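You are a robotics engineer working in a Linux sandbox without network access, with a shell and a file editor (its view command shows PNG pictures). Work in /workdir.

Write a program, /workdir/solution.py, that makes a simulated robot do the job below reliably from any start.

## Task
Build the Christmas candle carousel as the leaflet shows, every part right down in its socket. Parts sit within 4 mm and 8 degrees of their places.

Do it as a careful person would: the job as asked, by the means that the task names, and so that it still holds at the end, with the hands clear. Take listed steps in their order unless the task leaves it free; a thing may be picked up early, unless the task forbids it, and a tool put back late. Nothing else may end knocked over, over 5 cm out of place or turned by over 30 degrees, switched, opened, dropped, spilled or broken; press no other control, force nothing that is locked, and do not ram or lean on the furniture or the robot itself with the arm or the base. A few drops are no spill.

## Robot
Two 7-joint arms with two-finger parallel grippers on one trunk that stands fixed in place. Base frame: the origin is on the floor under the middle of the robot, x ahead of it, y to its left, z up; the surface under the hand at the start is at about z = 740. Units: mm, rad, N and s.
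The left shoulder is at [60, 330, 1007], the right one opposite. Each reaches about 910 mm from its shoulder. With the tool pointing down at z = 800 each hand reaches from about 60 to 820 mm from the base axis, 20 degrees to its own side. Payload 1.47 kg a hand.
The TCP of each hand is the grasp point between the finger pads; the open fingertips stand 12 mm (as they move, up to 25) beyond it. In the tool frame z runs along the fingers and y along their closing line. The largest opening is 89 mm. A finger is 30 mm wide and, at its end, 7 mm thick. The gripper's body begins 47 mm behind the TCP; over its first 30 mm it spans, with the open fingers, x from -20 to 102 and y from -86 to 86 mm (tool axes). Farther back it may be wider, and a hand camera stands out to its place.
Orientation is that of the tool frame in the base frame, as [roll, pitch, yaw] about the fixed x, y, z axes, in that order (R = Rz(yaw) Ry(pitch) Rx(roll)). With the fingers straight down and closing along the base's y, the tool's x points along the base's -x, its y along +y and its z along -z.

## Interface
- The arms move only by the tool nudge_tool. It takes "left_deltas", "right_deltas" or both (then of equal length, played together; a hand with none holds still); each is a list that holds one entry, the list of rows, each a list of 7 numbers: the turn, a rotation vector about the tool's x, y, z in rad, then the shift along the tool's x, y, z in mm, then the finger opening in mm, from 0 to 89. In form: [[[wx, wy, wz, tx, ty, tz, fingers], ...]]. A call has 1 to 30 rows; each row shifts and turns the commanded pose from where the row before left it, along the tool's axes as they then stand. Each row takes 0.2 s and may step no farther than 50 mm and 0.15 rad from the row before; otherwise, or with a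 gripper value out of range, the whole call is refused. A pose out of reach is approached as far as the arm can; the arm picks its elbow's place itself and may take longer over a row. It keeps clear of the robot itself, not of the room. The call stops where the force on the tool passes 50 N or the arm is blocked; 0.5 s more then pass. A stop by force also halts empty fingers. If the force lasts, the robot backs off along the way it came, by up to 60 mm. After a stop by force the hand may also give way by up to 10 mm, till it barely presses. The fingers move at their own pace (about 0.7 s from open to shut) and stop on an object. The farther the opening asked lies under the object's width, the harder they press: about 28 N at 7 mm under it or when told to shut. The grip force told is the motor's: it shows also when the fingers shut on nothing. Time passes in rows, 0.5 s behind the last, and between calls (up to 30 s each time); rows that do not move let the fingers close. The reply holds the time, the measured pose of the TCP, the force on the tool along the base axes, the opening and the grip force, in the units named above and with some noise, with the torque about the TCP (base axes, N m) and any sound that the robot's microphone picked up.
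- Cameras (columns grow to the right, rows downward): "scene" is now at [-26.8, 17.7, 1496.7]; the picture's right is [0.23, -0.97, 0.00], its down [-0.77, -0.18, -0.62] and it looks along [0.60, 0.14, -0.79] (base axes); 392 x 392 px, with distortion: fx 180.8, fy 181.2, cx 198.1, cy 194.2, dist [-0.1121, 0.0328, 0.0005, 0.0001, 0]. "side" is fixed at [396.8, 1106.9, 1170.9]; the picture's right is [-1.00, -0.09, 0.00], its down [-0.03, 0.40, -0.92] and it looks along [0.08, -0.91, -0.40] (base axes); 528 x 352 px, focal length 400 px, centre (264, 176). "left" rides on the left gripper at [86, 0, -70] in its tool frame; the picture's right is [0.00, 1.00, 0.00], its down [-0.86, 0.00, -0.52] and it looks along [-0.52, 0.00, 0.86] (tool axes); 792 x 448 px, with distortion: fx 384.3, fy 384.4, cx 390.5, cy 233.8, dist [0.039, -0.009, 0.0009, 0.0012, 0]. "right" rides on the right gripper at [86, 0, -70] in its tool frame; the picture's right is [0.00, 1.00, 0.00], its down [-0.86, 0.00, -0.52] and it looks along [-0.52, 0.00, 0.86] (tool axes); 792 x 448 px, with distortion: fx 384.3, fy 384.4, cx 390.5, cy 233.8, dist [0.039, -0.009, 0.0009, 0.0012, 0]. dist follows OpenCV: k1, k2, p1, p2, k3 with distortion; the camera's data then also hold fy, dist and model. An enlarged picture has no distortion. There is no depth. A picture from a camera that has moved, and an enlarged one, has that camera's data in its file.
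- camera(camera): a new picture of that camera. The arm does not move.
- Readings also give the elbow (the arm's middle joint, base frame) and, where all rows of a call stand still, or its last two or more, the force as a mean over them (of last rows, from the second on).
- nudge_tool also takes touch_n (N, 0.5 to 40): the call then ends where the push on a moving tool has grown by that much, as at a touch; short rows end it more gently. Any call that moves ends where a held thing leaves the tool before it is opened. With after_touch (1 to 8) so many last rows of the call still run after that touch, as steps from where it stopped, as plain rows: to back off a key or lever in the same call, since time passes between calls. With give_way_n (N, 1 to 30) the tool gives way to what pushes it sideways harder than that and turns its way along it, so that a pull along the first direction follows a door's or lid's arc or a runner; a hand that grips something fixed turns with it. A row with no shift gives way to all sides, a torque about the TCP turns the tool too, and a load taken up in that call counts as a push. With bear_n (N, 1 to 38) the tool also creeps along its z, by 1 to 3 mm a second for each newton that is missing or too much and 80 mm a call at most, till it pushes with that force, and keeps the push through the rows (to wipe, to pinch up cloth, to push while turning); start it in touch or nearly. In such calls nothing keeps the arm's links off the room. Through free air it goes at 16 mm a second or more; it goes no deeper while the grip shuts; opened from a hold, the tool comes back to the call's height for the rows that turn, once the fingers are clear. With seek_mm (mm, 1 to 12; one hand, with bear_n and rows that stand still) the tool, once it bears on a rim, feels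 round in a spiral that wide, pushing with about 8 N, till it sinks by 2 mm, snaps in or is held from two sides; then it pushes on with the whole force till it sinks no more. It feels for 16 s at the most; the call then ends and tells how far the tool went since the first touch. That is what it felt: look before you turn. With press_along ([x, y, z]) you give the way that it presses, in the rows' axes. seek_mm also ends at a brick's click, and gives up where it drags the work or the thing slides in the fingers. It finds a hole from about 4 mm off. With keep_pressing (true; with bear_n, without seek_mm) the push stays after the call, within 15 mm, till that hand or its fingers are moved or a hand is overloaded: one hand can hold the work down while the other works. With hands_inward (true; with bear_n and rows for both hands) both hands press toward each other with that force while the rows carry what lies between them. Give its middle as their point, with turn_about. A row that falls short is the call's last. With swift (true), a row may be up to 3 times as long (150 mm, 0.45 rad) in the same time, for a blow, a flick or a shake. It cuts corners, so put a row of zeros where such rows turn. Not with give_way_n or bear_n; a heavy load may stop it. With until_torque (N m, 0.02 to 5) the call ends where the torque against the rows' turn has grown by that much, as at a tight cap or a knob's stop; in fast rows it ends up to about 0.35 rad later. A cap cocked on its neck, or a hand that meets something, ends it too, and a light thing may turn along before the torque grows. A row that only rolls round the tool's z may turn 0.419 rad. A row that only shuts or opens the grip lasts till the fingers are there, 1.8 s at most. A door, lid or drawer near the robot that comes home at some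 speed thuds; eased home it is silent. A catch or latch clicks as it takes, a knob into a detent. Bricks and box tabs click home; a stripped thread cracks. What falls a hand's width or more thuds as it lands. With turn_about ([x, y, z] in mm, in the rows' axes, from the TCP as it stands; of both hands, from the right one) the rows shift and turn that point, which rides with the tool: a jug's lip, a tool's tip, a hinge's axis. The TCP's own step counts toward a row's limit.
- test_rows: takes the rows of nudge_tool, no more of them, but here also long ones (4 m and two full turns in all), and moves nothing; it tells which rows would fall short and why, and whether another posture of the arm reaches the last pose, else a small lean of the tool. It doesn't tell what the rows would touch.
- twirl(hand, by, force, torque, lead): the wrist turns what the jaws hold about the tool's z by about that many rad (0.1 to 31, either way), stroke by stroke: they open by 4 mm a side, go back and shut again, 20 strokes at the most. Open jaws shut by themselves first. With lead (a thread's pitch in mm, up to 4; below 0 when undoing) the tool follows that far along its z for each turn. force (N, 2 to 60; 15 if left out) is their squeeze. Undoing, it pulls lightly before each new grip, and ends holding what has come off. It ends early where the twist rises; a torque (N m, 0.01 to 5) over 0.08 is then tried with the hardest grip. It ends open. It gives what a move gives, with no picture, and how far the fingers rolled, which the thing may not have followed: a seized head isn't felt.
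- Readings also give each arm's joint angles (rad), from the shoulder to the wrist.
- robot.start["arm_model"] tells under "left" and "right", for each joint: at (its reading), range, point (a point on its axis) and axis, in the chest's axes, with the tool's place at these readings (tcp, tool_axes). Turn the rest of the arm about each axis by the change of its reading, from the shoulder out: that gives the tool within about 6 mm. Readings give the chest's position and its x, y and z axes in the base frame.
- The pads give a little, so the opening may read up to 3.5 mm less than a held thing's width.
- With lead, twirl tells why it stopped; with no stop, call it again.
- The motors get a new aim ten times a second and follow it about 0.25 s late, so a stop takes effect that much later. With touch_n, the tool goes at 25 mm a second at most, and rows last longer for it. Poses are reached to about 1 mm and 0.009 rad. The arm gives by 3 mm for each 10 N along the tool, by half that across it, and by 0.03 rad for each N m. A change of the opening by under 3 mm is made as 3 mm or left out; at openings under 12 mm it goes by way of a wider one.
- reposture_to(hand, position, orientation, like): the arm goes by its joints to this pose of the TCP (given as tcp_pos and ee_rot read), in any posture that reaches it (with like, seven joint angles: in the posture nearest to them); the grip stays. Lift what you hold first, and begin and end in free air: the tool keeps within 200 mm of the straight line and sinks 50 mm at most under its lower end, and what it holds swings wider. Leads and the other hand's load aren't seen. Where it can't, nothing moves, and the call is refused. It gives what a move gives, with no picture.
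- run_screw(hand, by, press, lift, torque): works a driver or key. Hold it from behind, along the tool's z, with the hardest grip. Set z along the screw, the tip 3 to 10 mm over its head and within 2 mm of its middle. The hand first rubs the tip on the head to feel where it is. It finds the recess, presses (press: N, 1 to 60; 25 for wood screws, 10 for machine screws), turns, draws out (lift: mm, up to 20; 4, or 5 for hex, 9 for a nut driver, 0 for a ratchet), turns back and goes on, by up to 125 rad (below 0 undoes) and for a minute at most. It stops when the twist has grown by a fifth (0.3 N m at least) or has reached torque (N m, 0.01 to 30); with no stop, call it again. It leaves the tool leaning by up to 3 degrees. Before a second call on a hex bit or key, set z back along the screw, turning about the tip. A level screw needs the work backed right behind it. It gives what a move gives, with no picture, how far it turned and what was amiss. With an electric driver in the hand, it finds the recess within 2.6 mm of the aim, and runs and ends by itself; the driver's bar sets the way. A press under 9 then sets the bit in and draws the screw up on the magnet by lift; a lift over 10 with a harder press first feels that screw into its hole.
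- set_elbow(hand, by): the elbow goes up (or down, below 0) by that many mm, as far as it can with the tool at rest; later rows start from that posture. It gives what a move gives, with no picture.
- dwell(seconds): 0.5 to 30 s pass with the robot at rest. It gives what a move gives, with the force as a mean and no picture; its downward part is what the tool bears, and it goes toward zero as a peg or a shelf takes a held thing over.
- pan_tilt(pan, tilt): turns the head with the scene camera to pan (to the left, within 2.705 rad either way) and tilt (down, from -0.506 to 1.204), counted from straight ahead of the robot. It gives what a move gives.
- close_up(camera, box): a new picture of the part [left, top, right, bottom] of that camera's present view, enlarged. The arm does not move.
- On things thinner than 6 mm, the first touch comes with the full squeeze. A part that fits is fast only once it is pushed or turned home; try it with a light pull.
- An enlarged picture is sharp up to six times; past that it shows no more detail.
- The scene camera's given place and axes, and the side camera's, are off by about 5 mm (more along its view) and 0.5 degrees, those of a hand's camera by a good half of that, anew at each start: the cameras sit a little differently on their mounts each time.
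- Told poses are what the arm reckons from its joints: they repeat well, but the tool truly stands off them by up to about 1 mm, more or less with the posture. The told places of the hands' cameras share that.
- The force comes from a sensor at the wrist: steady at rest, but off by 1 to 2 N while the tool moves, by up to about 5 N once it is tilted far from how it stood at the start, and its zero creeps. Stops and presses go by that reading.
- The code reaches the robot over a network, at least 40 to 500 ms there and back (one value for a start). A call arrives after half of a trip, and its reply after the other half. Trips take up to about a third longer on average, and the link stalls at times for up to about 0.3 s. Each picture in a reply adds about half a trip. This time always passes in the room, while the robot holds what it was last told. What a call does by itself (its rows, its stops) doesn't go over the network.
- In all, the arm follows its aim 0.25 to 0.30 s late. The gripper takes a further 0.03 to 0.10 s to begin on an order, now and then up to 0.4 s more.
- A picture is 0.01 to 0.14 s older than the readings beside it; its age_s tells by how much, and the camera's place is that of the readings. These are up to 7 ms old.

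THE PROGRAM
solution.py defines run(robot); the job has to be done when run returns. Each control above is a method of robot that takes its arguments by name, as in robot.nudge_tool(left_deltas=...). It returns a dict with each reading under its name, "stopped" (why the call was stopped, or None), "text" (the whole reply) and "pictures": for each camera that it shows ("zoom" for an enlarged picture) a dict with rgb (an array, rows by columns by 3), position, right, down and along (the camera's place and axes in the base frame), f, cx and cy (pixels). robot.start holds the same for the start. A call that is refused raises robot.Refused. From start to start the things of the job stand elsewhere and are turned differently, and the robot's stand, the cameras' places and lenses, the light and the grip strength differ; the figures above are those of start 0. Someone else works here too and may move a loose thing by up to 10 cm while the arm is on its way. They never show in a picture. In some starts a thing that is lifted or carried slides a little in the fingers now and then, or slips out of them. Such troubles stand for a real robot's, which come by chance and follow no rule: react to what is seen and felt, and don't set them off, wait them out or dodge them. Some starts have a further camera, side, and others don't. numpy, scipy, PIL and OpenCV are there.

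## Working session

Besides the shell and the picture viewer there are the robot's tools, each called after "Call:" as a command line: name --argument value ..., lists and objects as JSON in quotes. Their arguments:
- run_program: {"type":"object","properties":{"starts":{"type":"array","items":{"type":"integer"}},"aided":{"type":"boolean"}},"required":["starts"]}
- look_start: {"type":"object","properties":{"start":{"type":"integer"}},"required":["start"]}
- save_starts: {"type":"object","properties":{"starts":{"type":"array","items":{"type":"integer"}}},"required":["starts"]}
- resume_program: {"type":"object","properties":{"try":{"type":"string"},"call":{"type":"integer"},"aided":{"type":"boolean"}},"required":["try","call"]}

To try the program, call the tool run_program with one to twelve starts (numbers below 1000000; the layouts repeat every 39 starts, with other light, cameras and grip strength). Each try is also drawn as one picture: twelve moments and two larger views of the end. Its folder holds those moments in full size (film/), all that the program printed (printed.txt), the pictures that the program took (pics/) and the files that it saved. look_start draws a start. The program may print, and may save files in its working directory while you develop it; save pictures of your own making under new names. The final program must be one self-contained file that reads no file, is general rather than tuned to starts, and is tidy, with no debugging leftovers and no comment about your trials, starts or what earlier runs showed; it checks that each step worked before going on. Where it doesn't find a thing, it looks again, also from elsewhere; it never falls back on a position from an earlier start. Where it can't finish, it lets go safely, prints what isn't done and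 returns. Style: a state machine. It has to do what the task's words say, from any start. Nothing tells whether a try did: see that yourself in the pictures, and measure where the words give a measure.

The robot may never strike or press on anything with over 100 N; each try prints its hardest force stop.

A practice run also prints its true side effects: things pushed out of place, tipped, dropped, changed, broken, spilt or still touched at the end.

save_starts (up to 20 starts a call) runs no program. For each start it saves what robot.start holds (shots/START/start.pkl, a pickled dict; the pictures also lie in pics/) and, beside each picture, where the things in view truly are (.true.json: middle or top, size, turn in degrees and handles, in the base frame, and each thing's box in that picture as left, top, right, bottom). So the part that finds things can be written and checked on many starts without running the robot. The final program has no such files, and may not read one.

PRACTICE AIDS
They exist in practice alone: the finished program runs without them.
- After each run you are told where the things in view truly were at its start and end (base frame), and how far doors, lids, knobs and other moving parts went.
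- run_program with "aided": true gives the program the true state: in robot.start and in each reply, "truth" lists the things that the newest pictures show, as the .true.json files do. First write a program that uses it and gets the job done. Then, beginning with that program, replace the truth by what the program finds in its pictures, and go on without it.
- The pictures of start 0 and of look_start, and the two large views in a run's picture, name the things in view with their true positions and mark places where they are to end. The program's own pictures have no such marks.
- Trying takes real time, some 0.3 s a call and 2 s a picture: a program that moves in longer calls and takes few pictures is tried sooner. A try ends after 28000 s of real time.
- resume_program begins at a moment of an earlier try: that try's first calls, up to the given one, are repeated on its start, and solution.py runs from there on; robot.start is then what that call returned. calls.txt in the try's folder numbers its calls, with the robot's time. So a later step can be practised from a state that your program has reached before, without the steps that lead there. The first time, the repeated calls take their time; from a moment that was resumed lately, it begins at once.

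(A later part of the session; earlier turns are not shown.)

```bash
cd /workdir && cat src/f_plan.py
```

```text
# ---------------------------------------------------------------- keeping clear

# The gripper's palm, body, plug, camera bracket and camera, on the side of positive y.
HAND_BOXES = [((-20, 20), (0, 52), (-75, -47)), ((-38, 38), (0, 54), (-150, -75)), ((-56, -30), (0, 18), (-123, -81)),
              ((38, 90), (0, 9), (-125, -88)), ((74, 114), (0, 24), (-102, -64))]
FAR = 30.0
TALLEST = 260.0


def hand_boxes(gap):
    return np.array(finger_boxes(gap)[:5] + HAND_BOXES, np.float32)


def hand_corners(gap):
    corners = np.array([corner for box in hand_boxes(gap) for corner in itertools.product(*box)])
    return np.vstack([corners, corners * [1, -1, 1]])


def within(points, low, high):
    return np.logical_and.reduce([(points[:, d] > low[d]) & (points[:, d] < high[d]) for d in range(3)])


def hand_distance(poses, gap, cloud):
    """How near the hand comes to a cloud of points at each pose, up to FAR."""
    boxes, corners = hand_boxes(gap), carried(poses, hand_corners(gap))
    low, high = boxes[..., 0], boxes[..., 1]
    cloud = cloud[within(cloud, corners.min((0, 1)) - FAR, corners.max((0, 1)) + FAR)]
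    out = np.full(len(poses), FAR)
    for k, pose in enumerate(poses):
        local = ((cloud - pose[:3, 3]) @ pose[:3, :3]).astype(np.float32)
        local[:, 1] = np.abs(local[:, 1])
        local = local[within(local, low.min(0) - FAR, high.max(0) + FAR)]
        if len(local):
            squares = sum(np.maximum(np.maximum(low[:, d, None] - local[:, d], local[:, d] - high[:, d, None]), 0) ** 2
                          for d in range(3))
            out[k] = min(FAR, np.sqrt(squares.min()))
    return out


def arm_spheres(kinematics, q):
    """Centres and radii of spheres that enclose the arm and its hand; the first two are at the shoulder."""
    R, p, points, axes = kinematics.forward(q)
    shoulder, elbow, wrist = points[:, 1], points[:, 3], points[:, 5]
    forearm = axes[:, 4] * np.sign(np.sum(axes[:, 4] * (wrist - elbow), 1))[:, None]
    spheres = [(shoulder, 100), (shoulder - 150 * Z, 80), ((shoulder + elbow) / 2, 95), (elbow, 100)]
    spheres += [(wrist - d * forearm, 58) for d in (0, 60, 120, 180, 240)]
    spheres += [(wrist + d * axes[:, 5], 50) for d in (-45, 45)]
    spheres += [(p - d * R[:, :, 2], 46) for d in (175, 225, 265)]
    spheres += [(p + R @ at, radius) for at, radius in (((0, 0, -90), 90), ((90, 0, -85), 40), ((0, 0, -10), 60))]
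    return np.stack([centre for centre, _ in spheres], 1), np.array([radius for _, radius in spheres])


class Obstacles:
    """What one arm has to keep clear of: the things on the table, the table, walls behind it and the other arm.

    The other arm is taken to be parked, unless its joints are given.
    """

    def __init__(self, scene, arm, *without, other_joints=None):
        self.arm = arm
        self.cloud = scene.cloud(*without)
        self.level = TABLE_Z if scene.things else TABLE_Z + TALLEST
        self.tree = cKDTree(self.cloud)
        across = np.array([-np.inf, np.inf]) if scene.table is None else scene.table[:, 1]
        self.walls = (across.min() - 100, across.max() + 100)
        other_joints = arm.other.parked if other_joints is None else other_joints
        centres, self.other_radii = arm_spheres(arm.other.kinematics, other_joints[None])
        self.other = centres[0]

    def room(self, q):
        """The room round the arm's links in each posture."""
        centres, radii = arm_spheres(self.arm.kinematics, q)
        apart = np.linalg.norm(centres[:, :, None] - self.other, axis=3) - radii[:, None] - self.other_radii
        own = np.linalg.norm(centres[:, 9:, None] - centres[:, None, :2], axis=3) - radii[9:, None] - radii[:2]
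        walls = np.minimum(centres[..., 1] - self.walls[0], self.walls[1] - centres[..., 1]) - radii
        links = centres[:, 2:-3]
        things = np.minimum(self.tree.query(links, distance_upper_bound=100 + FAR)[0], links[..., 2] - self.level)
        return np.minimum.reduce([apart.min((1, 2)) - 20, own.min((1, 2)), walls.min(1), (things - radii[2:-3]).min(1)])

    def hand(self, poses, gap):
        return hand_distance(poses, gap, self.cloud)

    def load(self, poses, points):
        """The room round points that ride with the tool."""
        world = carried(poses, points)
        return np.minimum(self.tree.query(world, distance_upper_bound=FAR)[0], world[..., 2] - TABLE_Z).min(1)


def height_over_table(poses, gap):
    return carried(poses, hand_corners(gap))[..., 2].min(1) - TABLE_Z


# ---------------------------------------------------------------- ways through the air

class Way:
    """Plans a way from one posture to another, as low and short as is safe, on straight lines of the joints."""

    def __init__(self, obstacles, start, goal, gap, load=None):
        self.obstacles, self.kinematics, self.gap, self.load = obstacles, obstacles.arm.kinematics, gap, load
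        self.ends = np.array([start, goal])
        self.probes = np.array([(0, 0, 25), (110, 0, -70)] + ([] if load is None else [load[load[:, 2].argmax()]]))
        self.end_room, self.end_trace = self.room(self.ends), self.trace(self.ends)
        self.margin = 22

    def trace(self, q):
        return carried(self.kinematics.poses(q), self.probes)

    def room(self, q):
        obstacles, poses = self.obstacles, self.kinematics.poses(q)
        amounts = [obstacles.room(q), obstacles.hand(poses, self.gap),
                   height_over_table(poses, self.gap) + TABLE_Z - obstacles.level]
        if self.load is not None:
            amounts.append(obstacles.load(poses, self.load))
        return np.minimum.reduce(amounts)

    def is_free(self, a, b):
        """Whether the way keeps its margin; near the ends it may be as tight as they are."""
        length = np.linalg.norm(np.diff(self.trace(np.linspace(a, b, 9)), axis=0), axis=2).sum(0).max()
        q = np.linspace(a, b, int(length / 12) + 3)
        for part in (q[2::5], q):
            away = np.linalg.norm(self.trace(part)[:, None] - self.end_trace, axis=3).max(2)
            needed = np.min(np.minimum(0.75 * self.end_room, self.end_room) - 0.5 + away * self.margin / 180, axis=1)
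            if np.any(self.room(part) < np.minimum(needed, self.margin)):
                return False
        return True

    def moved(self, q, shifts):
        """The postures that the arm freely gets to from this one by shifting the tool, each with its shift."""
        pose = self.kinematics.poses(q[None])[0]
        found, reached = self.kinematics.solve([shifted(pose, by) for by in shifts], np.tile(q, (len(shifts), 1)))
        return [(found[k], shifts[k]) for k in np.nonzero(reached)[0] if self.is_free(q, found[k])]

    def exits(self, q):
        pose = self.kinematics.poses(q[None])[0]
        inward = unit((self.kinematics.shoulder - pose[:3, 3]) * [1, 1, 0])
        shifts = [up * Z + side for up in (0, 45, 90, 140, 200, 270, 340) if pose[2, 3] + up < 1200 or up == 0
                  for side in (0 * Z, -70 * pose[:3, 2], 60 * inward, 150 * inward)]
        return [(q, 0 * Z)] + self.moved(q, shifts[1:])

    def over(self):
        """A way up from the start, across, and down to the goal."""
        start, goal = self.ends
        if self.is_free(start, goal):
            return [goal]
        pairs = sorted(itertools.product(self.exits(start), self.exits(goal)),
                       key=lambda pair: np.hypot(norm(pair[0][1]), norm(pair[1][1])))
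        return next(([a, b, goal] for (a, _), (b, _) in pairs[:200] if self.is_free(a, b)), None)

    def around(self):
        """A way that is felt out from both ends in random steps, for a hand that is hemmed in."""
        random = np.random.default_rng(0)
        trees = [[[q]] for q in self.ends]
        for k in range(160):
            tree = trees[k % 2]
            path = tree[random.integers(len(tree))]
            tree += [path + [q] for q, _ in self.moved(path[-1], random.normal((0, 0, 40), 55, (2, 3)))]
            out, back = (max(paths[-4:], key=lambda path: self.trace(path[-1][None])[0, 0, 2]) for paths in trees)
            if self.is_free(out[-1], back[-1]):
                return out[1:] + back[::-1]
        return None

    def plan(self):
        """The postures to go through, or None."""
        if self.end_room[1] < 0:
            return None
        way = self.over()
        self.margin = 10
        return way or self.over() or self.around()


# ---------------------------------------------------------------- grips

class Grip:
    """Where the tool stands in a part's axes, how wide the part is there, and how poor a hold that is.

    then is the grip that comes of this one when the fingers shut: a part that is pinched askew rolls.
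    """

    def __init__(self, pose, width, opening, cost, then=None):
        self.pose, self.width, self.opening, self.cost, self.then = pose, width, opening, cost, then or self


# For each kind: the points to pinch, the camera's azimuths there, the widest that the pads may meet,
# and how much wider the fingers open.
PINCHES = {
    BASE: ([(0, 0, 34)], [0], 16.5, 14),
    TURNTABLE: ([(0, 0, z) for z in (167, 130, 90)], [0], 5, 16),
    TREE: ([(0, 0, z) for z in (15, 22, 28)], [0], 27.5, 10),
    POST: ([(0, 0, z) for z in (113, 67)], [0], 16.5, 12),
    CROSS: ([(*(33 * heading(PI / 4))[:2], 6)], [PI / 4, -3 * PI / 4], 16.5, 12),
    CANDLE: ([(0, 0, z) for z in (56, 45)], [0], 14.5, 11),
    HUB: ([(0, 0, 10)], [0], 56.5, 14),
    VANE: ([(x, 0, 6) for x in (11, 6)], [PI, 0], 8.2, 8)}
LIFT = 45.0
LEANS = (-75, -60, -45, -30, -20, -10, 0, 10, 20, 30, 45, 60, 75, 90)


@functools.lru_cache(maxsize=None)
def grips_of(kind):
    """The sound grips on a kind of part, best first."""
    pinches, azimuths, widest, extra = PINCHES[kind]
    points = kind.mesh.surface(2 if kind is BASE else 1)[0]
    coarse = kind.mesh.surface(3)[0]
    found = []
    for pinch, azimuth, lean, depth in itertools.product(pinches, azimuths, LEANS, (17, 12, 8, 5, 3, 1.5, 0, -2, -4)):
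        R = tool_axes(azimuth, np.radians(lean))
        tip = fingertip(widest) - 1.6
        pose = frame(pinch - R[:, 2] * (tip - depth), R)
        x, y, z = apply(inv(pose), points).T
        inset = np.minimum.reduce([14.3 - np.abs(x), tip - z, z - tip + 35])
        between = (inset > 0) & (np.abs(y) < widest / 2 + extra / 2)
        width = 2 * np.abs(y[between]).max(initial=0)
        touch = between & (np.abs(y) > width / 2 - 0.3)
        nearby = (inset > -2) & (np.abs(y) < widest / 2 + extra / 2)
        if (0.8 * widest < width < widest and inset[touch].max() > 2.5 and 2 * np.abs(y[nearby]).max() < width + 0.4
                and hand_distance(pose[None], width + extra, coarse)[0] > 3.4):
            cost = 4 / inset[touch].max() + 8 / (np.hypot(np.ptp(x[touch]), np.ptp(z[touch])) + 3)
            cost += (lean / 40) ** 2 + 0.3 * pinches.index(pinch) + (kind is VANE) * 1.5 * azimuths.index(azimuth)
            found.append(Grip(pose, width, width + extra, cost))
    kept = []
    for grip in best_first(found):
        if all(np.abs((grip.pose - other.pose) * [20, 20, 20, 1]).max() > 1.4 for other in kept):
            kept.append(grip)
    return kept


def best_first(options):
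    return sorted(options, key=lambda option: option.cost)


def cheapest(options):
    return next(iter(best_first(option for option in options if option and option.cost < np.inf)), None)


def fitting_grips(kind):
    """The grips for fitting a part in; those are poor in which it hides its tip or its seat from the camera."""
    def blind(grip):
        camera = apply(grip.pose, (86, 0, -70))[0]
        looks_level = (grip.pose[:3, :3] @ (-0.52, 0, 0.86))[2] > -0.6
        return {VANE: camera > -48, TREE: camera < 20 or looks_level}.get(kind, looks_level)

    return best_first(Grip(grip.pose, grip.width, grip.opening, grip.cost + 6 * blind(grip)) for grip in grips_of(kind))


def askew(grip, roll, pin_up):
    """A grip on a vane's neck that is taken up with the fingers rolled about the neck."""
    square_on = turned(grip.pose, X * PI * pin_up, NECK)
    pose = turned(square_on, X * np.radians(roll), NECK)
    neck = VANE.mesh.surface(1)[0]
    _, y, z = apply(inv(pose), neck[neck[:, 0] < 29]).T
    width = 2 * np.abs(y[z < fingertip(grip.width) + 1]).max()
    cost = grip.cost + 0.5 + (roll / 35) ** 4
    return Grip(pose, width, width + 8, cost, Grip(square_on, grip.width, width + 8, cost))


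def carrying_grips(thing):
    """The grips that do for a short carry from one place on the table to another."""
    grips = grips_of(thing.kind)
    if thing.kind is not VANE:
        return grips
    rolled = [askew(grip, roll, thing.pin_up) for grip in grips for roll in (-15, 15, 30, 42)]
    return best_first(rolled if thing.pin_up else grips + rolled)


def flipping_grips():
    """The grips on a vane that lies pin up in which the fingers point well toward its blade."""
    return best_first(askew(grip, roll, True) for grip in grips_of(VANE) for roll in (15, 28)
                      if grip.pose[0, 0] < 0 and 0.45 < grip.pose[0, 2] < 0.75)


def equivalents(kind, pose):
    """The poses that a hand cannot tell from this one."""
    if kind is VANE:
        return [pose]
    if kind is CROSS:
        return [pose @ flat(0, 0, 0, k * PI / 2) for k in range(4)]
    if pose[2, 2] < 0.99:
        pose = pose @ flat(0, 0, 0, bearing_of(pose[2, :3]))
    flips = [np.eye(4), frame((0, 0, 134), rot(Y * PI))] if kind is POST and abs(pose[2, 2]) < 0.9 else [np.eye(4)]
    return [pose @ flip @ flat(0, 0, 0, k * PI / 12) for flip in flips for k in range(24)]


def upward(tool):
    """The direction in the plane between the fingers that is nearest to straight up."""
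    across = tool[..., :3, 1]
    return unit(Z - across * across[..., 2:])


class Stance:
    """A tool pose at a part, and the pose and posture from which the hand comes down to it.

    index tells which of the part's poses it is for.
    """

    def __init__(self, index, part, tool, hover, posture, cost):
        self.index, self.part, self.tool, self.hover, self.posture, self.cost = index, part, tool, hover, posture, cost


def stances(obstacles, parts, grip, rise, penalties=0.0, margin=2.5, best_only=True):
    """The ways to have this grip on a part in these poses, coming from rise mm above, best first."""
    arm = obstacles.arm
    kinematics = arm.kinematics
    tools = np.array(parts) @ grip.pose
    low = np.minimum(height_over_table(tools, grip.width), height_over_table(tools, grip.opening))
    wrist = np.linalg.norm(tools[:, :3, 3] - 247 * tools[:, :3, 2] - kinematics.shoulder, axis=1)
    k = np.nonzero((low > margin / 2) & (wrist < 740 - 2 * margin) & (tools[:, 2, 2] < -0.15))[0]
    if len(k):
        k = k[obstacles.hand(tools[k], grip.opening) > margin]
    if len(k) == 0:
        return []
    hovers = tools[k].copy()
    hovers[:, :3, 3] += rise * upward(hovers)
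    q, reached = kinematics.solve(tools[k])
    above, reached_above = kinematics.solve(hovers, q, rounds=10)
    mishaps = sum(np.abs((tools - pose) * [60, 60, 60, 1]).max((1, 2)) < 20 for pose in arm.mishaps)
    cost = np.maximum(kinematics.strain(q), kinematics.strain(above))
    cost += (1.5 / np.maximum(low, 1) + 3 * mishaps + penalties)[k]
    found = []
    for j in sorted(np.nonzero(reached & reached_above)[0], key=lambda j: cost[j]):
        if best_only and found and cost[j] + 0.2 > found[0].cost:
            break
        line = np.linspace(tools[k[j]], hovers[j], int(rise / 12) + 2)
        room = min(obstacles.hand(line, grip.opening).min(), obstacles.room(np.array([q[j], above[j]])).min())
        if room > margin:
            found.append(Stance(k[j], parts[k[j]], tools[k[j]], hovers[j], above[j], cost[j] + 8 / room - 8 / FAR))
            found.sort(key=lambda stance: stance.cost)
    return found


class Transfer:
    """A thing's move by one hand: the grip, and the stances at which it is picked up and put."""

    def __init__(self, thing, arm, grip, pick, place):
        self.thing, self.arm, self.grip, self.pick, self.place = thing, arm, grip, pick, place
        self.cost = grip.cost + pick.cost + place.cost


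def plan_transfer(scene, arms, thing, grips, goals, rise, penalties=0.0):
    """The best way for one hand to take a thing and put it in one of the goal poses, or None."""
    best = None
    sources = equivalents(thing.kind, thing.pose)
    obstacles = {arm: Obstacles(scene, arm, thing) for arm in arms}
    for grip, arm in itertools.product(grips, arms):
        if best and best.cost < 1.5 * grip.cost + 0.5 * (best.cost - best.grip.cost) - 0.5 * best.grip.cost:
            break
        for pick in stances(obstacles[arm], sources, grip, LIFT)[:1]:
            for place in stances(obstacles[arm], goals, grip.then, rise, penalties)[:1]:
                best = cheapest([best, Transfer(thing, arm, grip, pick, place)])
    return best


def free_spots(scene, thing, radius):
    """A grid of places on the table, and the room round a circle of this radius at each."""
    low, high = scene.table.min(0), scene.table.max(0)
    grid = np.array(list(itertools.product(np.arange(low[0], high[0], 12), np.arange(low[1], high[1], 12))))
    room = cKDTree(scene.cloud(thing)[:, :2]).query(grid)[0]
    return grid, np.minimum(room, [scene.on_table(spot) + 15 for spot in grid]) - radius


def distances(arms, spots):
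    return [np.linalg.norm(spots - arm.kinematics.shoulder[:2], axis=1) for arm in arms]


def table_poses(scene, arms, thing, rest):
    """Free poses just over the table for a thing that rests so, twelve turns at each place."""
    middle = apply(rest, thing.kind.mesh.middle) * [1, 1, 0]
    radius = np.linalg.norm((apply(rest, thing.kind.mesh.V) - middle)[:, :2], axis=1).max()
    grid, room = free_spots(scene, thing, radius)
    far = distances(arms, grid)
    merit = np.minimum(room, 45) - 0.25 * sum(np.maximum(0, d - 560) + np.maximum(0, 420 - d) for d in far)
    merit[room < 8] = -np.inf
    spots = []
    while len(spots) < 6 and merit.max() > -np.inf:
        spots.append(grid[merit.argmax()])
        merit[np.linalg.norm(grid - spots[-1], axis=1) < 90] = -np.inf
    return [flat(*spot, TABLE_Z, k * PI / 6) @ frame(-middle) @ rest for spot in spots for k in range(12)]


def relay_rests(thing):
    """The ways in which a thing may be set down for a fresh grip: as it came, or else lying as it does now."""
    rests = [rest for rest, _ in thing.kind.rests]
    if thing.kind is VANE:
        return rests[-1:] if thing.pin_up else rests[:1]
    return rests if thing.kind in (TREE, CANDLE) and thing.pose[2, 2] < 0.9 else rests[:1]


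def plan_relay(scene, arms, thing, rest, grips, goals, rise):
    """Poses in which to set a thing down so that a hand can go on to the goals, and the cost of going on."""
    kind = thing.kind
    poses = table_poses(scene, arms, thing, rest)
    costs = np.full(len(poses), np.inf)
    for arm in arms if poses else ():
        obstacles, useful = Obstacles(scene, arm, thing), 0
        for grip in grips:
            for place in stances(obstacles, goals, grip.then, rise)[:1]:
                picks = stances(obstacles, poses, grip, LIFT, best_only=False)
                useful += bool(picks)
                for pick in picks:
                    costs[pick.index] = min(costs[pick.index], grip.cost + pick.cost + place.cost)
            if useful == 3:
                break
    if kind.period == 0 and rest[2, 2] > 0.999 or kind in (HUB, TURNTABLE):
        costs = np.repeat(costs.reshape(-1, 12).min(1), 12)
    if thing.pin_up:
        poses = [pose @ inv(rest) @ kind.resting(rot(X * PI)) for pose in poses]
    return [shifted(pose, 2 * Z) for pose, cost in zip(poses, costs) if cost < np.inf], costs[costs < np.inf]


def on_blade_poses(scene, arms, thing):
    """Poses in which a vane stands on its blade's tip, leaning over a free place where it can lie pin down."""
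    standing = shifted(VANE.resting(rot(Y * np.radians(70))), (85, 0, 3))
    return [flat(*pose[:2, 3], TABLE_Z, bearing_of(pose[:3, 0])) @ standing
            for pose in table_poses(scene, arms, thing, VANE.rests[0][0])]


def swing_down(stance):
    """The tool's track that lays a standing vane down, dragging its tip a little, and the vane's last pose."""
    pinch = NECK + 9 * X
    start, ahead = apply(stance.part, pinch), unit(stance.part[:3, 0] * [1, 1, 0])
    across, length = np.cross(Z, ahead), 90.0
    first, last = np.arccos(-stance.part[2, 0]), np.radians(78)
    track = []
    for share in np.linspace(0, 1, 9):
        angle = first + share * (last - first)
        back = length * (np.sin(angle) - np.sin(first)) + 25 * np.sqrt(share)
        down = length * (np.cos(first) - np.cos(angle)) + 3
        track.append(shifted(turned(stance.tool, across * share * np.radians(55), start), -back * ahead - down * Z))
    lying = turned(stance.part, -across * (last - first), start)
    return np.array(track), shifted(lying, apply(track[-1] @ inv(stance.tool), start) - start)


def track_cost(obstacles, track, posture, gap, margin):
    """How awkward it is for the hand to follow a track from this posture; infinite if it cannot."""
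    kinematics, postures = obstacles.arm.kinematics, [posture]
    for pose in track:
        (posture,), (reached,) = kinematics.solve([pose], postures[-1:], rounds=10)
        if not reached or np.abs(posture - postures[-1]).max() > 0.5:
            return np.inf
        postures.append(posture)
    room = min(obstacles.hand(track, gap).min(), obstacles.room(np.array(postures)).min())
    return kinematics.strain(np.array(postures)).max() + 30 / room if room > margin else np.inf


def plan_flip(scene, arms, arm, grip):
    """The best stance from which to swing the held vane down, or None."""
    obstacles = Obstacles(scene, arm, arm.held)
    options = stances(obstacles, on_blade_poses(scene, arms, arm.held), grip, LIFT, best_only=False)
    for stance in options:
        stance.cost += track_cost(obstacles, swing_down(stance)[0], stance.posture, grip.opening, 10)
    return cheapest(options)


def slide_shifts(scene, arms, thing):
    """The free ways over the table for a lying part, those first that end in the open and within easy reach."""
    points, others = thing.points(3), cKDTree(scene.cloud(thing))

    def room(by):
        clear = others.query(points + by, distance_upper_bound=40)[0].min()
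        return min(40, clear, scene.on_table(thing.middle + by) - thing.kind.mesh.radius)

    def merit(by):
        far = np.min(distances(arms, (thing.middle + by)[None, :2]))
        return room(by) - 0.3 * max(0, far - 680) - 0.05 * norm(by)

    shifts = [length * heading(k * PI / 8) for length in (50, 100, 150) for k in range(16)]
    least = min(room(0 * Z) - 1, 8)
    free = [by for by in shifts if all(room(d * unit(by)) > least for d in np.arange(8, norm(by), 12))]
    return sorted(free, key=merit, reverse=True)


def rough_grip(thing, square_on, spot, turn):
    """The grip with the tool turned so about a spot, as low as the table allows, or None if it would miss the part."""
    points = thing.points(2)
    for opening in (22, 34, 46, 60):
        low = min(height_over_table(square_on[None], gap)[0] for gap in (18, opening))
        then = shifted(square_on, Z * max(0, 1.5 - low))
        tool = turned(then, Z * turn, spot)
        if hand_distance(np.linspace(tool, shifted(tool, 24 * upward(tool)), 3), opening, points).min() > 3:
            x, y, z = apply(inv(tool), points).T
            bite = np.minimum(15 - np.abs(x), fingertip(opening) - z)[np.abs(y) < opening / 2].max(initial=0)
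            cost = 8 / max(bite, 0.1) + 3 * turn ** 2 + 2 * (1 + tool[2, 2]) + 6 * tool[2, 1] ** 2 + opening / 40
            then = Grip(inv(thing.pose) @ then, 18, opening, cost)
            return Grip(inv(thing.pose) @ tool, 18, opening, cost, then) if bite > 1.5 else None
    return None


def rough_grips(thing):
    """Grips that only do to draw a lying part along. Those that are taken askew turn it as the fingers shut."""
    vane = thing.kind is VANE
    spots = [NECK + 14 * X, NECK + 52 * X] if vane else np.outer((0.4, 1, 1.6), thing.kind.mesh.middle)
    along = bearing_of(thing.pose[:3, 0 if vane else 2])
    grips = []
    for spot, azimuth, lean, roll in itertools.product(apply(thing.pose, spots), (along, along + PI),
                                                       np.arange(-2, 7) / 5, (0, -0.3, 0.3, -0.55, 0.55)):
        R = tool_axes(azimuth, lean, roll)
        square_on = frame(spot - R @ (-8 * np.sign(lean), 0, fingertip(18) - 7), R)
        grips += [rough_grip(thing, square_on, spot, turn) for turn in (0, -0.45, 0.45, -0.9, 0.9)]
    return best_first(filter(None, grips))


def plan_slide(scene, arms, thing):
    """The best way to pinch a lying part anyhow and draw it to a better place, or None."""
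    obstacles = [Obstacles(scene, arm, thing) for arm in arms]
    starts = []
    for grip, around in itertools.product(rough_grips(thing), obstacles):
        pinched = thing.pose @ grip.pose @ inv(grip.then.pose)
        for start in stances(around, [thing.pose], grip, LIFT) if len(starts) < 40 else ():
            start.cost += 4 * (around.tree.query(apply(pinched, thing.kind.mesh.V))[0].min() < 4)
            starts.append((around, grip, start, pinched))
    starts.sort(key=lambda entry: entry[1].cost + entry[2].cost)
    for by in slide_shifts(scene, arms, thing)[:8]:
        plans = []
        for around, grip, start, pinched in starts[:16]:
            track = np.linspace(start.tool, shifted(start.tool, by), 12)
            cost = track_cost(around, track, start.posture, grip.opening, 2.5)
            end = Stance(0, shifted(pinched, by), track[-1], None, None, cost)
            plans.append(Transfer(thing, around.arm, grip, start, end))
        if cheapest(plans):
            return cheapest(plans)
    return None


def better_base_poses(scene, arms):
    """Poses of the base that both hands would reach clearly better than where it stands, or none."""
    base = scene.one(BASE)
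    grid, room = free_spots(scene, base, 100)
    spots = np.vstack([base.pose[:2, 3], grid[room > 12]])
    left, right = distances(arms, spots)
    cost = np.maximum(0, np.minimum(left, right) - 580) / 10 + np.maximum(0, left - 590) / 25
    cost += np.clip((right - 600) / 30, 0, 2.5) + np.maximum(0, 450 - np.minimum(left, right)) / 20
    cost[1:] += 1.5 + 25 / room[room > 12] + np.linalg.norm(spots[1:] - spots[0], axis=1) / 50
    best = cost.argmin()
    if best == 0:
        return []
    nearer = arms[int(right[best] < left[best])].kinematics.shoulder
    return [flat(*spots[best], TABLE_Z, bearing_of(spots[best] - nearer[:2]) + PI / 4 + k * PI / 2) for k in range(4)]
```

```bash
cd /workdir && cat src/g_work.py; cat devrun.py; python lg.py 044_start151 628 640; ./nv.sh 044_start151 625 645 200
```

```text
# ---------------------------------------------------------------- moving and looking

# Where each hand's camera looks over the table from: x, y, azimuth and downward pitch in degrees.
OUTLOOKS = {
    'left': [(430, 470, 0, 90), (720, 450, 0, 90), (560, 480, 100, 80), (580, 170, -90, 90), (560, 170, 0, 70)],
    'right': [(430, -330, 0, 90), (740, -300, 0, 90), (560, -380, -100, 80), (600, -60, 90, 90), (560, -60, 0, 70)]}
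JOINT_STRIDE = (0.8, 0.8, 0.8, 0.8, 1.0, 1.0, 2.2)
IN_HAND = (0.02, 0.03, 0.02, 1.0, 0.5, 1.5)
SLID = (0.03, 0.1, 0.03, 1.5, 0.5, 5.0)


def glide(arm, *poses, **options):
    """A move that has to arrive."""
    stopped = arm.move(*poses, **options)
    if not stopped and 1.5 < arm.off(poses[-1])[0] < 15:
        arm.aim = frame(arm.pose[:3, 3], arm.aim[:3, :3])
        stopped = arm.move(poses[-1])
    if stopped or arm.off(poses[-1])[0] > 4:
        raise Trouble(f'the {arm.side} hand did not arrive: {stopped or "out of reach"}')


def fly(scene, arm, pose, posture, opening=None):
    """Takes a hand through the air to a pose. Where things may lie unseen, it feels its way down."""
    obstacles = Obstacles(scene, arm, arm.held, other_joints=arm.other.joints)
    load = apply(arm.hold, arm.held.kind.mesh.surface(6)[0]) if arm.held else None
    way = Way(obstacles, arm.joints, posture, max(arm.gap, opening or 0), load).plan()
    if way is None:
        raise NoWay(f'there is no free way for the {arm.side} hand')
    if opening is not None and abs(opening - arm.opening) > 1:
        arm.grip(opening, still=1)
    way = [arm.joints] + way
    last = np.linspace(way[-2], posture, 20)
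    track = arm.kinematics.poses(last)
    low = (track[:, 2, 3] < TABLE_Z + 240) & (np.linalg.norm((track - pose)[:, :3, 3], axis=1) < 200)
    slow = np.argmax(low) if scene.upset and low[-1] else len(last) - 1
    for a, b in zip(way, way[1:-1] + [last[slow]]):
        count = int(np.ceil(np.max(np.abs(b - a) / JOINT_STRIDE) - 0.001))
        for q in np.linspace(a, b, count + 1)[1:]:
            stride(arm, pose if np.allclose(q, posture) else arm.kinematics.poses(q[None])[0], q)
    if slow < len(last) - 1:
        stopped = arm.move(*track[slow + 1:-1], pose, touch_n=10)
        note('   felt', len(last) - slow, np.abs(arm.joints - posture).max().round(2), np.round(arm.off(pose), 3))  # DBG
        if stopped:
            raise Trouble(f'the {arm.side} hand met something on its way: {stopped}')
        if np.abs(arm.joints - posture).max() > 0.1:
            stride(arm, pose, posture)
    if arm.off(pose)[0] > 2.5:
        glide(arm, pose)
    note('   travel', arm.side, len(way), np.abs(arm.joints - posture).max().round(2), np.round(arm.off(pose), 3))  # DBG


def stride(arm, pose, posture):
    """One stretch of a way: by the joints, or else by the tool along the same track."""
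    try:
        stopped = arm.reposture(pose, posture)
    except arm.robot.Refused as e:  # DBG
        note('   refused', str(e)[:200])  # DBG
        glide(arm, *arm.kinematics.poses(np.linspace(arm.joints, posture, 12))[1:-1], pose)  # DBG
    except arm.robot.Refused:
        glide(arm, *arm.kinematics.poses(np.linspace(arm.joints, posture, 12))[1:-1], pose)
    else:
        np.abs(arm.joints - posture).max() > 0.15 and note('   posture', (arm.joints - posture).round(2))  # DBG
        if stopped:
            raise Trouble(f'the {arm.side} hand was stopped: {stopped}')


def park(scene, arm):
    """Takes an arm out of the other's way, and leaves it with its elbow up."""
    if arm.off(arm.parking)[0] > 10:
        fly(scene, arm, arm.parking, arm.parked, None if arm.held else 14)


def travel(scene, arm, pose, posture, opening=None):
    park(scene, arm.other)
    fly(scene, arm, pose, posture, opening)


def look_over_table(scene, arms, variant):
    """Views from high over the table; each variant looks from other places."""
    views = []
    aside = min(variant, 1) * 70 * heading(2.4 * variant)
    for arm in arms:
        for x, y, azimuth, pitch in OUTLOOKS[arm.side]:
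            R = tool_axes(np.radians(azimuth) + 0.6 * np.sin(2 * variant), np.radians(pitch - 59))
            pose = frame((x, y, 1180) + aside - R @ arm.mount[:3, 3], R)
            postures, reached = arm.kinematics.solve([pose])
            try:
                if reached[0]:
                    travel(scene, arm, pose, postures[0], None if arm.held else 14)
                    views.append(arm.photo(load=[arm.held.body] if arm.held else []))
                    arm.camera.note_green(views[-1].rgb)
            except NoWay:
                continue
    return views


def calibrate(scene, views):
    """Corrects the cameras by the large things in the first views, and finds the table."""
    chart = Chart(views)
    landmarks = [(kind.mesh, chart.matches(kind.mesh, *kind.rests[0], kind.period, 1)[0][1])
                 for kind in (BASE, CROSS, HUB, VANE_RACK)]
    adjust_cameras(landmarks, views)
    scene.table = Chart(views).table()


def check_surroundings(scene, view, *known):
    """Raises Trouble if the view shows that a thing is no longer where it was."""
    for thing in scene.things:
        if thing not in known and not thing.holder and thing.kind is not LEAFLET:
            alike, amount = likeness(*thing.body, [view], scene.bodies(thing))
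            amount > 0.03 and alike < 0.7 and note('   around', thing, round(alike, 2), round(amount, 2))  # DBG
            if amount > 0.12 and alike < 0.25:
                raise Trouble(f'the {thing} has been moved')


def look_closely(scene, arm, thing):
    """A view of a thing under the hand, and a second from a step back if the fingers may hide some of it."""
    views = [arm.photo()]
    if thing.kind is VANE or thing.pose[2, 2] < 0.95:
        back = shifted(arm.aim, 50 * unit(np.cross(arm.aim[:3, 1], Z)))
        (posture,), (reached,) = arm.kinematics.solve([back], [arm.joints])
        way = Way(Obstacles(scene, arm), arm.joints, posture, arm.gap)
        if reached and way.end_room[1] > 12 and way.is_free(*way.ends):
            glide(arm, back)
            views.append(arm.photo())
    return views


def find_again(scene, thing, views, reach):
    """Measures a thing in close views, or raises Trouble if it is not there. Out of sight, the base is trusted."""
    others = scene.bodies(thing)
    if thing.kind is BASE and likeness(*thing.body, views, others)[1] < 0.02:
        return
    if reach > 3:
        fit, alike = scene.relocate(thing, views, reach)
    else:
        fit = fit_pose(*thing.body, views, thing.spread, reach, others, thing.pivot)
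        alike = likeness(thing.kind.mesh, fit.pose, views, others)[0]
    note('   found', thing, (fit.pose - thing.pose)[:3, 3].round(2), np.degrees(rotvec(fit.pose[:3, :3] @ thing.pose[:3, :3].T)).round(1), 'z', fit.pose[2, 3].round(2), round(fit.share, 2), round(alike, 2), fit.points)  # DBG
    if min(fit.share, alike) < (0.4 if thing.holder or thing.kind in (BASE, TREE) else 0.6):
        raise Trouble(f'the {thing} is not where it was')
    scene.move(thing, fit.pose)


def fit_hold(view, mesh, hold, others):
    """Finds a held part in the picture, even after it has slid down or swung between the fingers."""
    across = view.tool[:3, 1]
    level = unit(np.cross(across, Z))
    axes = np.transpose([level, across, np.cross(level, across)])
    pinch, expected = apply(inv(hold), (0, 0, 15)), view.tool @ hold
    fit = fit_pose(mesh, expected, [view], IN_HAND, 1.5, others, pinch, axes=axes)
    if fit.crosswise > 0.75:
        return fit
    starts = [turned(expected, across * a, apply(expected, pinch)) for a in np.arange(-0.4, 0.41, 0.1)]
    starts = [slide_to_edges(view, mesh, pose, (0, 0, 0, 1, 1, 5), 12, others) for pose in starts]
    fits = [fit_pose(mesh, pose, [view], SLID, 3, others, pinch, axes=axes) for pose in starts]

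    def merit(other):
        moved = np.linalg.norm(apply(other.pose, mesh.V) - apply(expected, mesh.V), axis=1).mean()
        return (other.crosswise + other.share) * min(1, other.points / max(0.9 * fit.points, 60)) - 0.01 * moved

    slid = max(fits, key=merit)
    note('   slid?', round(fit.share, 2), round(fit.crosswise, 2), round(slid.share, 2), round(slid.crosswise, 2), (apply(slid.pose, pinch) - apply(fit.pose, pinch)).round(1))  # DBG
    return slid if merit(slid) > merit(fit) + 0.2 else fit


def measure_hold(scene, arm):
    thing = arm.held
    view = arm.photo(thing.points())
    fit = fit_hold(view, thing.kind.mesh, arm.hold, scene.bodies(thing))
    hold = inv(view.tool) @ fit.pose
    note('   hold', (hold - arm.hold)[:3, 3].round(2), np.degrees(rotvec(hold[:3, :3] @ arm.hold[:3, :3].T)).round(1), round(fit.share, 2), round(fit.crosswise, 2), round(likeness(thing.kind.mesh, fit.pose, [view], scene.bodies(thing))[0], 2), fit.points)  # DBG
    if fit.share < 0.4:
        raise Trouble(f'the {thing.kind.name} is not to be seen in the hand')
    arm.hold, thing.pose = hold, fit.pose


# ---------------------------------------------------------------- drawing parts out and fitting them in

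def draw_from_rack(arm, rack, empty):
    """Leans the part toward the rack's middle as it is drawn, or the rack may jam on it and come along."""
    start, foot = arm.aim, arm.held.pose[:3, 3]
    offset = apply(inv(rack.pose), foot)
    inward = rack.pose[:3, :3] @ (-np.sign(offset) * (np.abs(offset) > 8) * [1, 1, 0])
    pivot = np.r_[foot[:2], TABLE_Z + 14]
    for lean in (0.02, 0.04, 0.06, 0.0):
        leaning = turned(start, lean * np.cross(Z, inward), pivot)
        glide(arm, leaning, shifted(leaning, 19 * Z), step=3)
        weight = arm.weight() - empty
        note('   drawn', lean, round(weight, 2))  # DBG
        if weight < (0.55 if rack.kind is VANE_RACK else 0.8):
            return
        arm.move(leaning, start, step=3, touch_n=4)
    arm.held = None
    raise Trouble(f'the {rack.kind.name} comes along')


def line_up(arm, holder, seat, depth):
    """Brings the held part's tip just over the mouth of a seat, given in the holder's axes.

    Returns the tip in the part's axes and by how much it may miss.
    """
    thing = arm.held
    tip, tolerance = (-depth * Z, 0.3) if thing.kind is VANE else (0 * Z, 0.4)
    goal = nearest_fit(thing.kind, holder.pose @ seat @ frame((depth + 3) * Z), thing.pose)
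    arm.settle(goal @ inv(arm.hold), apply(arm.hold, tip), tolerance)
    return tip, 1.5 * tolerance


def line_up_by_sight(scene, arm, holder, seat, depth):
    for _ in range(3):
        tip, tolerance = line_up(arm, holder, seat, depth)
        find_again(scene, holder, [arm.photo(holder.points())], 1.5)
        miss = apply(inv(holder.pose @ seat) @ arm.held.pose, tip) - tip
        note('   miss', miss.round(2))  # DBG
        if norm(miss[:2]) < tolerance:
            return


def enter(scene, arm, holder, seat, depth):
    """Lowers the held part into a seat, down to its bottom.

    After landing on the rim it tries again a little nearer to the camera and farther from it, as that is
    the way in which the camera errs. In the base, which stands firm, it first feels for the hole.
    """
    thing = arm.held

    def height():
        return (inv(holder.pose @ seat) @ thing.pose)[2, 3]

    for aside in (0, -1.5, 1.5):
        sight = unit(arm.pose[:3, 0] @ holder.pose[:3, :3] * [1, 1, 0])
        line_up_by_sight(scene, arm, holder, shifted(seat, aside * sight), depth)
        axis = (holder.pose @ seat)[:3, 2]
        free = arm.force
        stopped = arm.shift(-axis * (height() + 8), step=1.5, touch_n=4)
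        note('   in', aside, (inv(holder.pose @ seat) @ thing.pose)[:3, 3].round(2), arm.force, stopped)  # DBG
        if height() > 1.5:
            stopped = arm.shift(-axis * (height() + 8), step=1.2, touch_n=9)
            note('   press', (inv(holder.pose @ seat) @ thing.pose)[:3, 3].round(2), arm.force, stopped)  # DBG
        if height() > 3 and thing.kind in (TURNTABLE, POST, CANDLE):
            arm.photo()  # DBG
            arm.seek(-axis)
            note('   seek', (inv(holder.pose @ seat) @ thing.pose)[:3, 3].round(2), arm.force, stopped)  # DBG
        if height() < 3 and (stopped or (arm.force - free) @ axis > 2.5):
            return
        arm.photo()  # DBG
        arm.shift(axis * (depth + 20 - height()), step=5)
        measure_hold(scene, arm)
        find_again(scene, holder, [arm.photo()], 8)
    raise Trouble(f'the {thing.kind.name} does not find its seat')


def find_shaft(scene, views, *without):
    """Measures the turntable by its disc, and then how it leans in its bearing by the shaft alone."""
    turntable, mesh, pivot = scene.one(TURNTABLE), Mesh(shaft()), 30 * Z
    others, tilts = scene.bodies(turntable, *without), np.arange(-3, 4) * 0.018
    disc = locate(TURNTABLE, turntable.pose, views, others, turntable.spread, 8, turntable.pivot)[0].pose
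    upright = turned(disc, swing(disc[:3, 2], Z), apply(disc, pivot))
    starts = [turned(upright, np.array([a, b, 0]), apply(disc, pivot)) for a in tilts for b in tilts]
    fits = [fit_pose(mesh, start, views, (0.03, 0.03, 0.01, 0.6, 0.6, 1), 2, others, pivot) for start in starts]
    fit = max(fits, key=lambda fit: fit.share ** 2 * fit.points * likeness(mesh, fit.pose, views, others)[0])
    DBG > 1 and [print(apply(f.pose, SHAFT_TOP * Z).round(1), round(f.share, 2), f.points, round(likeness(mesh, f.pose, views, others)[0], 2)) for f in sorted(fits, key=lambda f: -f.share ** 2 * f.points)[:12]]  # DBG
    note('   shaft', apply(fit.pose, SHAFT_TOP * Z).round(2), round(fit.share, 2), fit.points, [len(m[1]) for m in fit.matches])  # DBG
    if fit.share < 0.5:
        raise Trouble('the shaft is not to be seen')
    scene.move(turntable, fit.pose)


def thread_cross(scene, arm):
    """Threads the cross on the shaft, which leans in its bearing, and brings it over the posts."""
    base, turntable, seats = scene.one(BASE), scene.one(TURNTABLE), SEATS[CROSS]
    hover = arm.aim
    for aside in (0, -1.2, 1.2):
        views = []
        for side in (-45, 45):
            arm.move(hover @ frame(side * Y))
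            views.append(arm.photo(turntable.points(), load=[arm.held.body]))
        find_shaft(scene, views, arm.held)
        sight = unit(arm.pose[:3, 0] @ turntable.pose[:3, :3] * [1, 1, 0])
        square_with_base = bearing_of((inv(turntable.pose) @ base.pose)[:3, 0])
        line_up(arm, turntable, flat(*aside * sight[:2], SHAFT_TOP - 15, square_with_base), 15)
        over = nearest_fit(CROSS, base.pose @ seats.poses[0] @ frame((seats.depth + 8) * Z), arm.held.pose)
        free, above = arm.force, arm.aim
        stopped = arm.shift(-18 * turntable.pose[:3, 2], step=1.5, touch_n=3.5)
        note('   thread', aside, arm.force - free, stopped)  # DBG
        if not stopped and (arm.force - free)[2] < 2.5 and not arm.move(over @ inv(arm.hold), step=4, touch_n=6):
            scene.move(turntable, turned(turntable.pose, swing(turntable.pose[:3, 2], Z), turntable.pose[:3, 3]))
            return
        arm.photo()  # DBG
        glide(arm, above, hover, step=8)
        measure_hold(scene, arm)
    raise Trouble('the cross does not find the shaft')
import pickle,io,base64,zlib,time,traceback
DBG=1
np.set_printoptions(precision=2,suppress=True,linewidth=200)
NOTES=open('notes.txt','w'); _print=print
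def note(*a): _print(*[x[:17] if isinstance(x,str) and x.startswith('stopped in') and 'as much as' in x else x for x in a],flush=True,file=NOTES)
def print(*a): note('!!',*a); _print(f'[{REC.calls}]',*[str(x)[:1500 if 'Traceback' in str(x) else 130] for x in a],flush=True)
KINDS_BY_NAME={k.name:k for k in Scene.KINDS}
class Recorder:
    def __init__(s,robot,calls=0): s.robot=robot; s.start=robot.start; s.Refused=robot.Refused; s.log=[]; s.calls=calls; s.points=[]; s.t0=time.time()
    def __getattr__(s,name):
        def call(**kw):
            try: r=getattr(s.robot,name)(**kw)
            except s.Refused as e: s.calls+=1; s.log.append((name,kw,str(e))); raise
            s.calls+=1; k=dict(r); k['pictures']={c:{**p,'rgb':cv2.imencode('.png',p['rgb'])[1]} for c,p in r.get('pictures',{}).items()}
            s.log.append((name,kw,k)); return r
        return call
def freeze(job):
    class P(pickle.Pickler):
        def persistent_id(s,o):
            if isinstance(o,Kind): return ('kind',o.name)
            if o is REC: return ('robot',)
            if isinstance(o,State): return ('state',o.name)
            if isinstance(o,type) and globals().get(o.__name__) is o and o.__name__!='Rotation' and o.__name__!='cKDTree': return ('class',o.__name__)
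            if isinstance(o,np.ndarray) and o.ndim==3 and o.dtype==np.uint8: return ('blank',o.shape)
    b=io.BytesIO(); P(b,2).dump(job); return zlib.compress(b.getvalue())
def thaw(data):
    class U(pickle.Unpickler):
        def persistent_load(s,p):
            return {'kind':lambda:KINDS_BY_NAME[p[1]],'robot':lambda:REC,'state':lambda:State[p[1]],'class':lambda:globals()[p[1]],'blank':lambda:np.zeros(p[1],np.uint8)}[p[0]]()
    return U(io.BytesIO(zlib.decompress(data))).load()
def checkpoint(job,state):
    note(f'[{REC.calls}] {state.name} t={job.arms[0].readings["time_s"]:.0f} real={time.time()-REC.t0:.0f}')
    REC.points.append((REC.calls,state.name,freeze(job)))
    if STOP and STOP(job,state): raise SystemExit
RESUMES={}; STOP=None; _run=run
def run(robot):
    global REC
    RESUME=RESUMES[min(RESUMES,key=lambda t:abs(t-robot.start['time_s']))] if RESUMES else None
    REC=Recorder(robot,RESUME[0] if RESUME else 0); first=REC.calls
    try:
        if RESUME:
            job,state=thaw(base64.b64decode(RESUME[2])),State[RESUME[1]]
            [a.__dict__.setdefault('parking',frame(PARKING[a.side],tool_axes(0))) for a in job.arms]; job.__dict__.setdefault('begun',True); job.scene.__dict__.setdefault('upset',job.setbacks>0)
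            assert all(norm(np.array(robot.start[a.side+'_tcp_pos'])-a.pose[:3,3])<2 for a in job.arms),'wrong checkpoint'
            while state is not State.DONE: checkpoint(job,state); state=job.step(state)
        else: _run(REC)
    except SystemExit: pass
    except Exception: print(traceback.format_exc())
    finally: pickle.dump((first,REC.log,REC.points,dict(robot.start)),open('log.pkl','wb'))
628 close_up {'camera': 'right', 'box': [0, 0, 792, 448]} | None None F None None None None None
629 nudge_tool {'right_deltas': (2, [0.0, 0.0, 0.0, -50.0, 0.0, -0.03], 22.0046230195996)} | [442.5, -5.8, 823.2] [3.133, -0.002, 2.407] F [-0.3, -0.2, 0.4] [0.03, -0.06, -0.02] 22.0 0.0 None
630 close_up {'camera': 'right', 'box': [0, 0, 792, 448]} | None None F None None None None None
631 nudge_tool {'right_deltas': (6, [-0.0, 0.0, 0.0, 50.45, -0.61, 5.96], 22.0046230195996)} | [404.9, 27.9, 816.9] [3.135, -0.002, 2.405] F [0.2, 0.3, 0.5] [-0.04, 0.0, -0.02] 22.0 0.0 None
632 nudge_tool {'right_deltas': (2, [-0.01, 0.0, -0.0, -0.02, -0.1, -0.16], 22.0046230195996)} | [404.8, 27.9, 817.7] [3.121, -0.004, 2.405] F [-0.3, -0.4, 0.6] [0.05, -0.06, -0.02] 22.0 0.2 None
633 nudge_tool {'right_deltas': (8, [0.0, 0.0, 0.0, -0.16, -0.09, 39.41], 22.0046230195996), 'touch_n': 6} | [404.8, 28.5, 777.2] [3.123, -0.004, 2.405] F [-0.1, -0.2, 0.7] [0.03, -0.03, -0.02] 22.0 0.0 None
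634 nudge_tool {'right_deltas': (4, [0.0, 0.0, 0.0, 0.0, 0.0, 0.0], 22.0046230195996)} | [404.9, 28.6, 777.6] [3.121, -0.004, 2.405] F [0.1, -0.2, 0.7] [0.02, -0.01, -0.02] 22.0 0.1 None
635 nudge_tool {'right_deltas': (3, [0.0, 0.0, 0.0, 0.0, 0.0, 0.0], 0.0)} | [404.4, 27.8, 777.1] [3.123, 0.002, 2.405] F [-0.4, -0.4, 0.2] [0.05, -0.09, -0.01] 12.4 0.0 stopped in row 1 (right hand): the force on the tool passed its limit at 50 N (the readings are from after the stop); the commanded pose is now the measured one
636 nudge_tool {'right_deltas': (6, [0.0, 0.0, 0.0, 0.19, 0.1, -45.0], 0.0)} | [404.3, 28.2, 822.9] [3.126, -0.003, 2.405] F [-0.2, -0.1, 0.4] [0.01, -0.05, -0.02] 8.1 21.6 None
637 close_up {'camera': 'right', 'box': [0, 0, 792, 448]} | None None F None None None None None
638 reposture_to {'hand': 'right', 'position': [362.637044380167, -15.206641363272183, 822.9074375717485], 'like': [0.8034571567789869, 0.11611427924117391, 0.0008560565622650095, 2.36672 | [362.6, -15.4, 823.1] [3.126, -0.003, 2.405] F [0.2, -0.3, 0.4] [0.04, 0.01, -0.02] 8.1 22.0 None
639 reposture_to {'hand': 'right', 'position': [420.8642707985644, -100.81925356584975, 824.3320527142598], 'like': [0.5680623563904887, 0.10127178471462482, -0.00012491029569152494, 2.37 | [421.4, -101.1, 824.3] [3.133, 0.005, -0.003] F [-0.2, 0.0, 0.3] [-0.01, -0.06, -0.02] 8.1 21.9 None
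640 nudge_tool {'right_deltas': (19, [-0.0, 0.0, -0.0, 0.0, 0.0, -0.0], 0.0), 'touch_n': 10} | [421.3, -100.9, 824.3] [3.133, 0.005, -0.002] F [-0.2, 0.1, 0.3] [-0.01, -0.06, -0.02] 8.1 21.8 None
[637] SET_DOWN t=1155 real=1599
   felt 20 0.14 [0.44 0.  ]
   down [-0.26  0.08  0.37] [-0.2  0.1  1.1] stopped in row 8 
[643] RELEASE t=1170 real=1612
   found vane at [384, -99, 749] [-2.28 -3.36 -3.39] [ 0.1  0.1 -0.1] z 752.59 0.88 0.93 626
```

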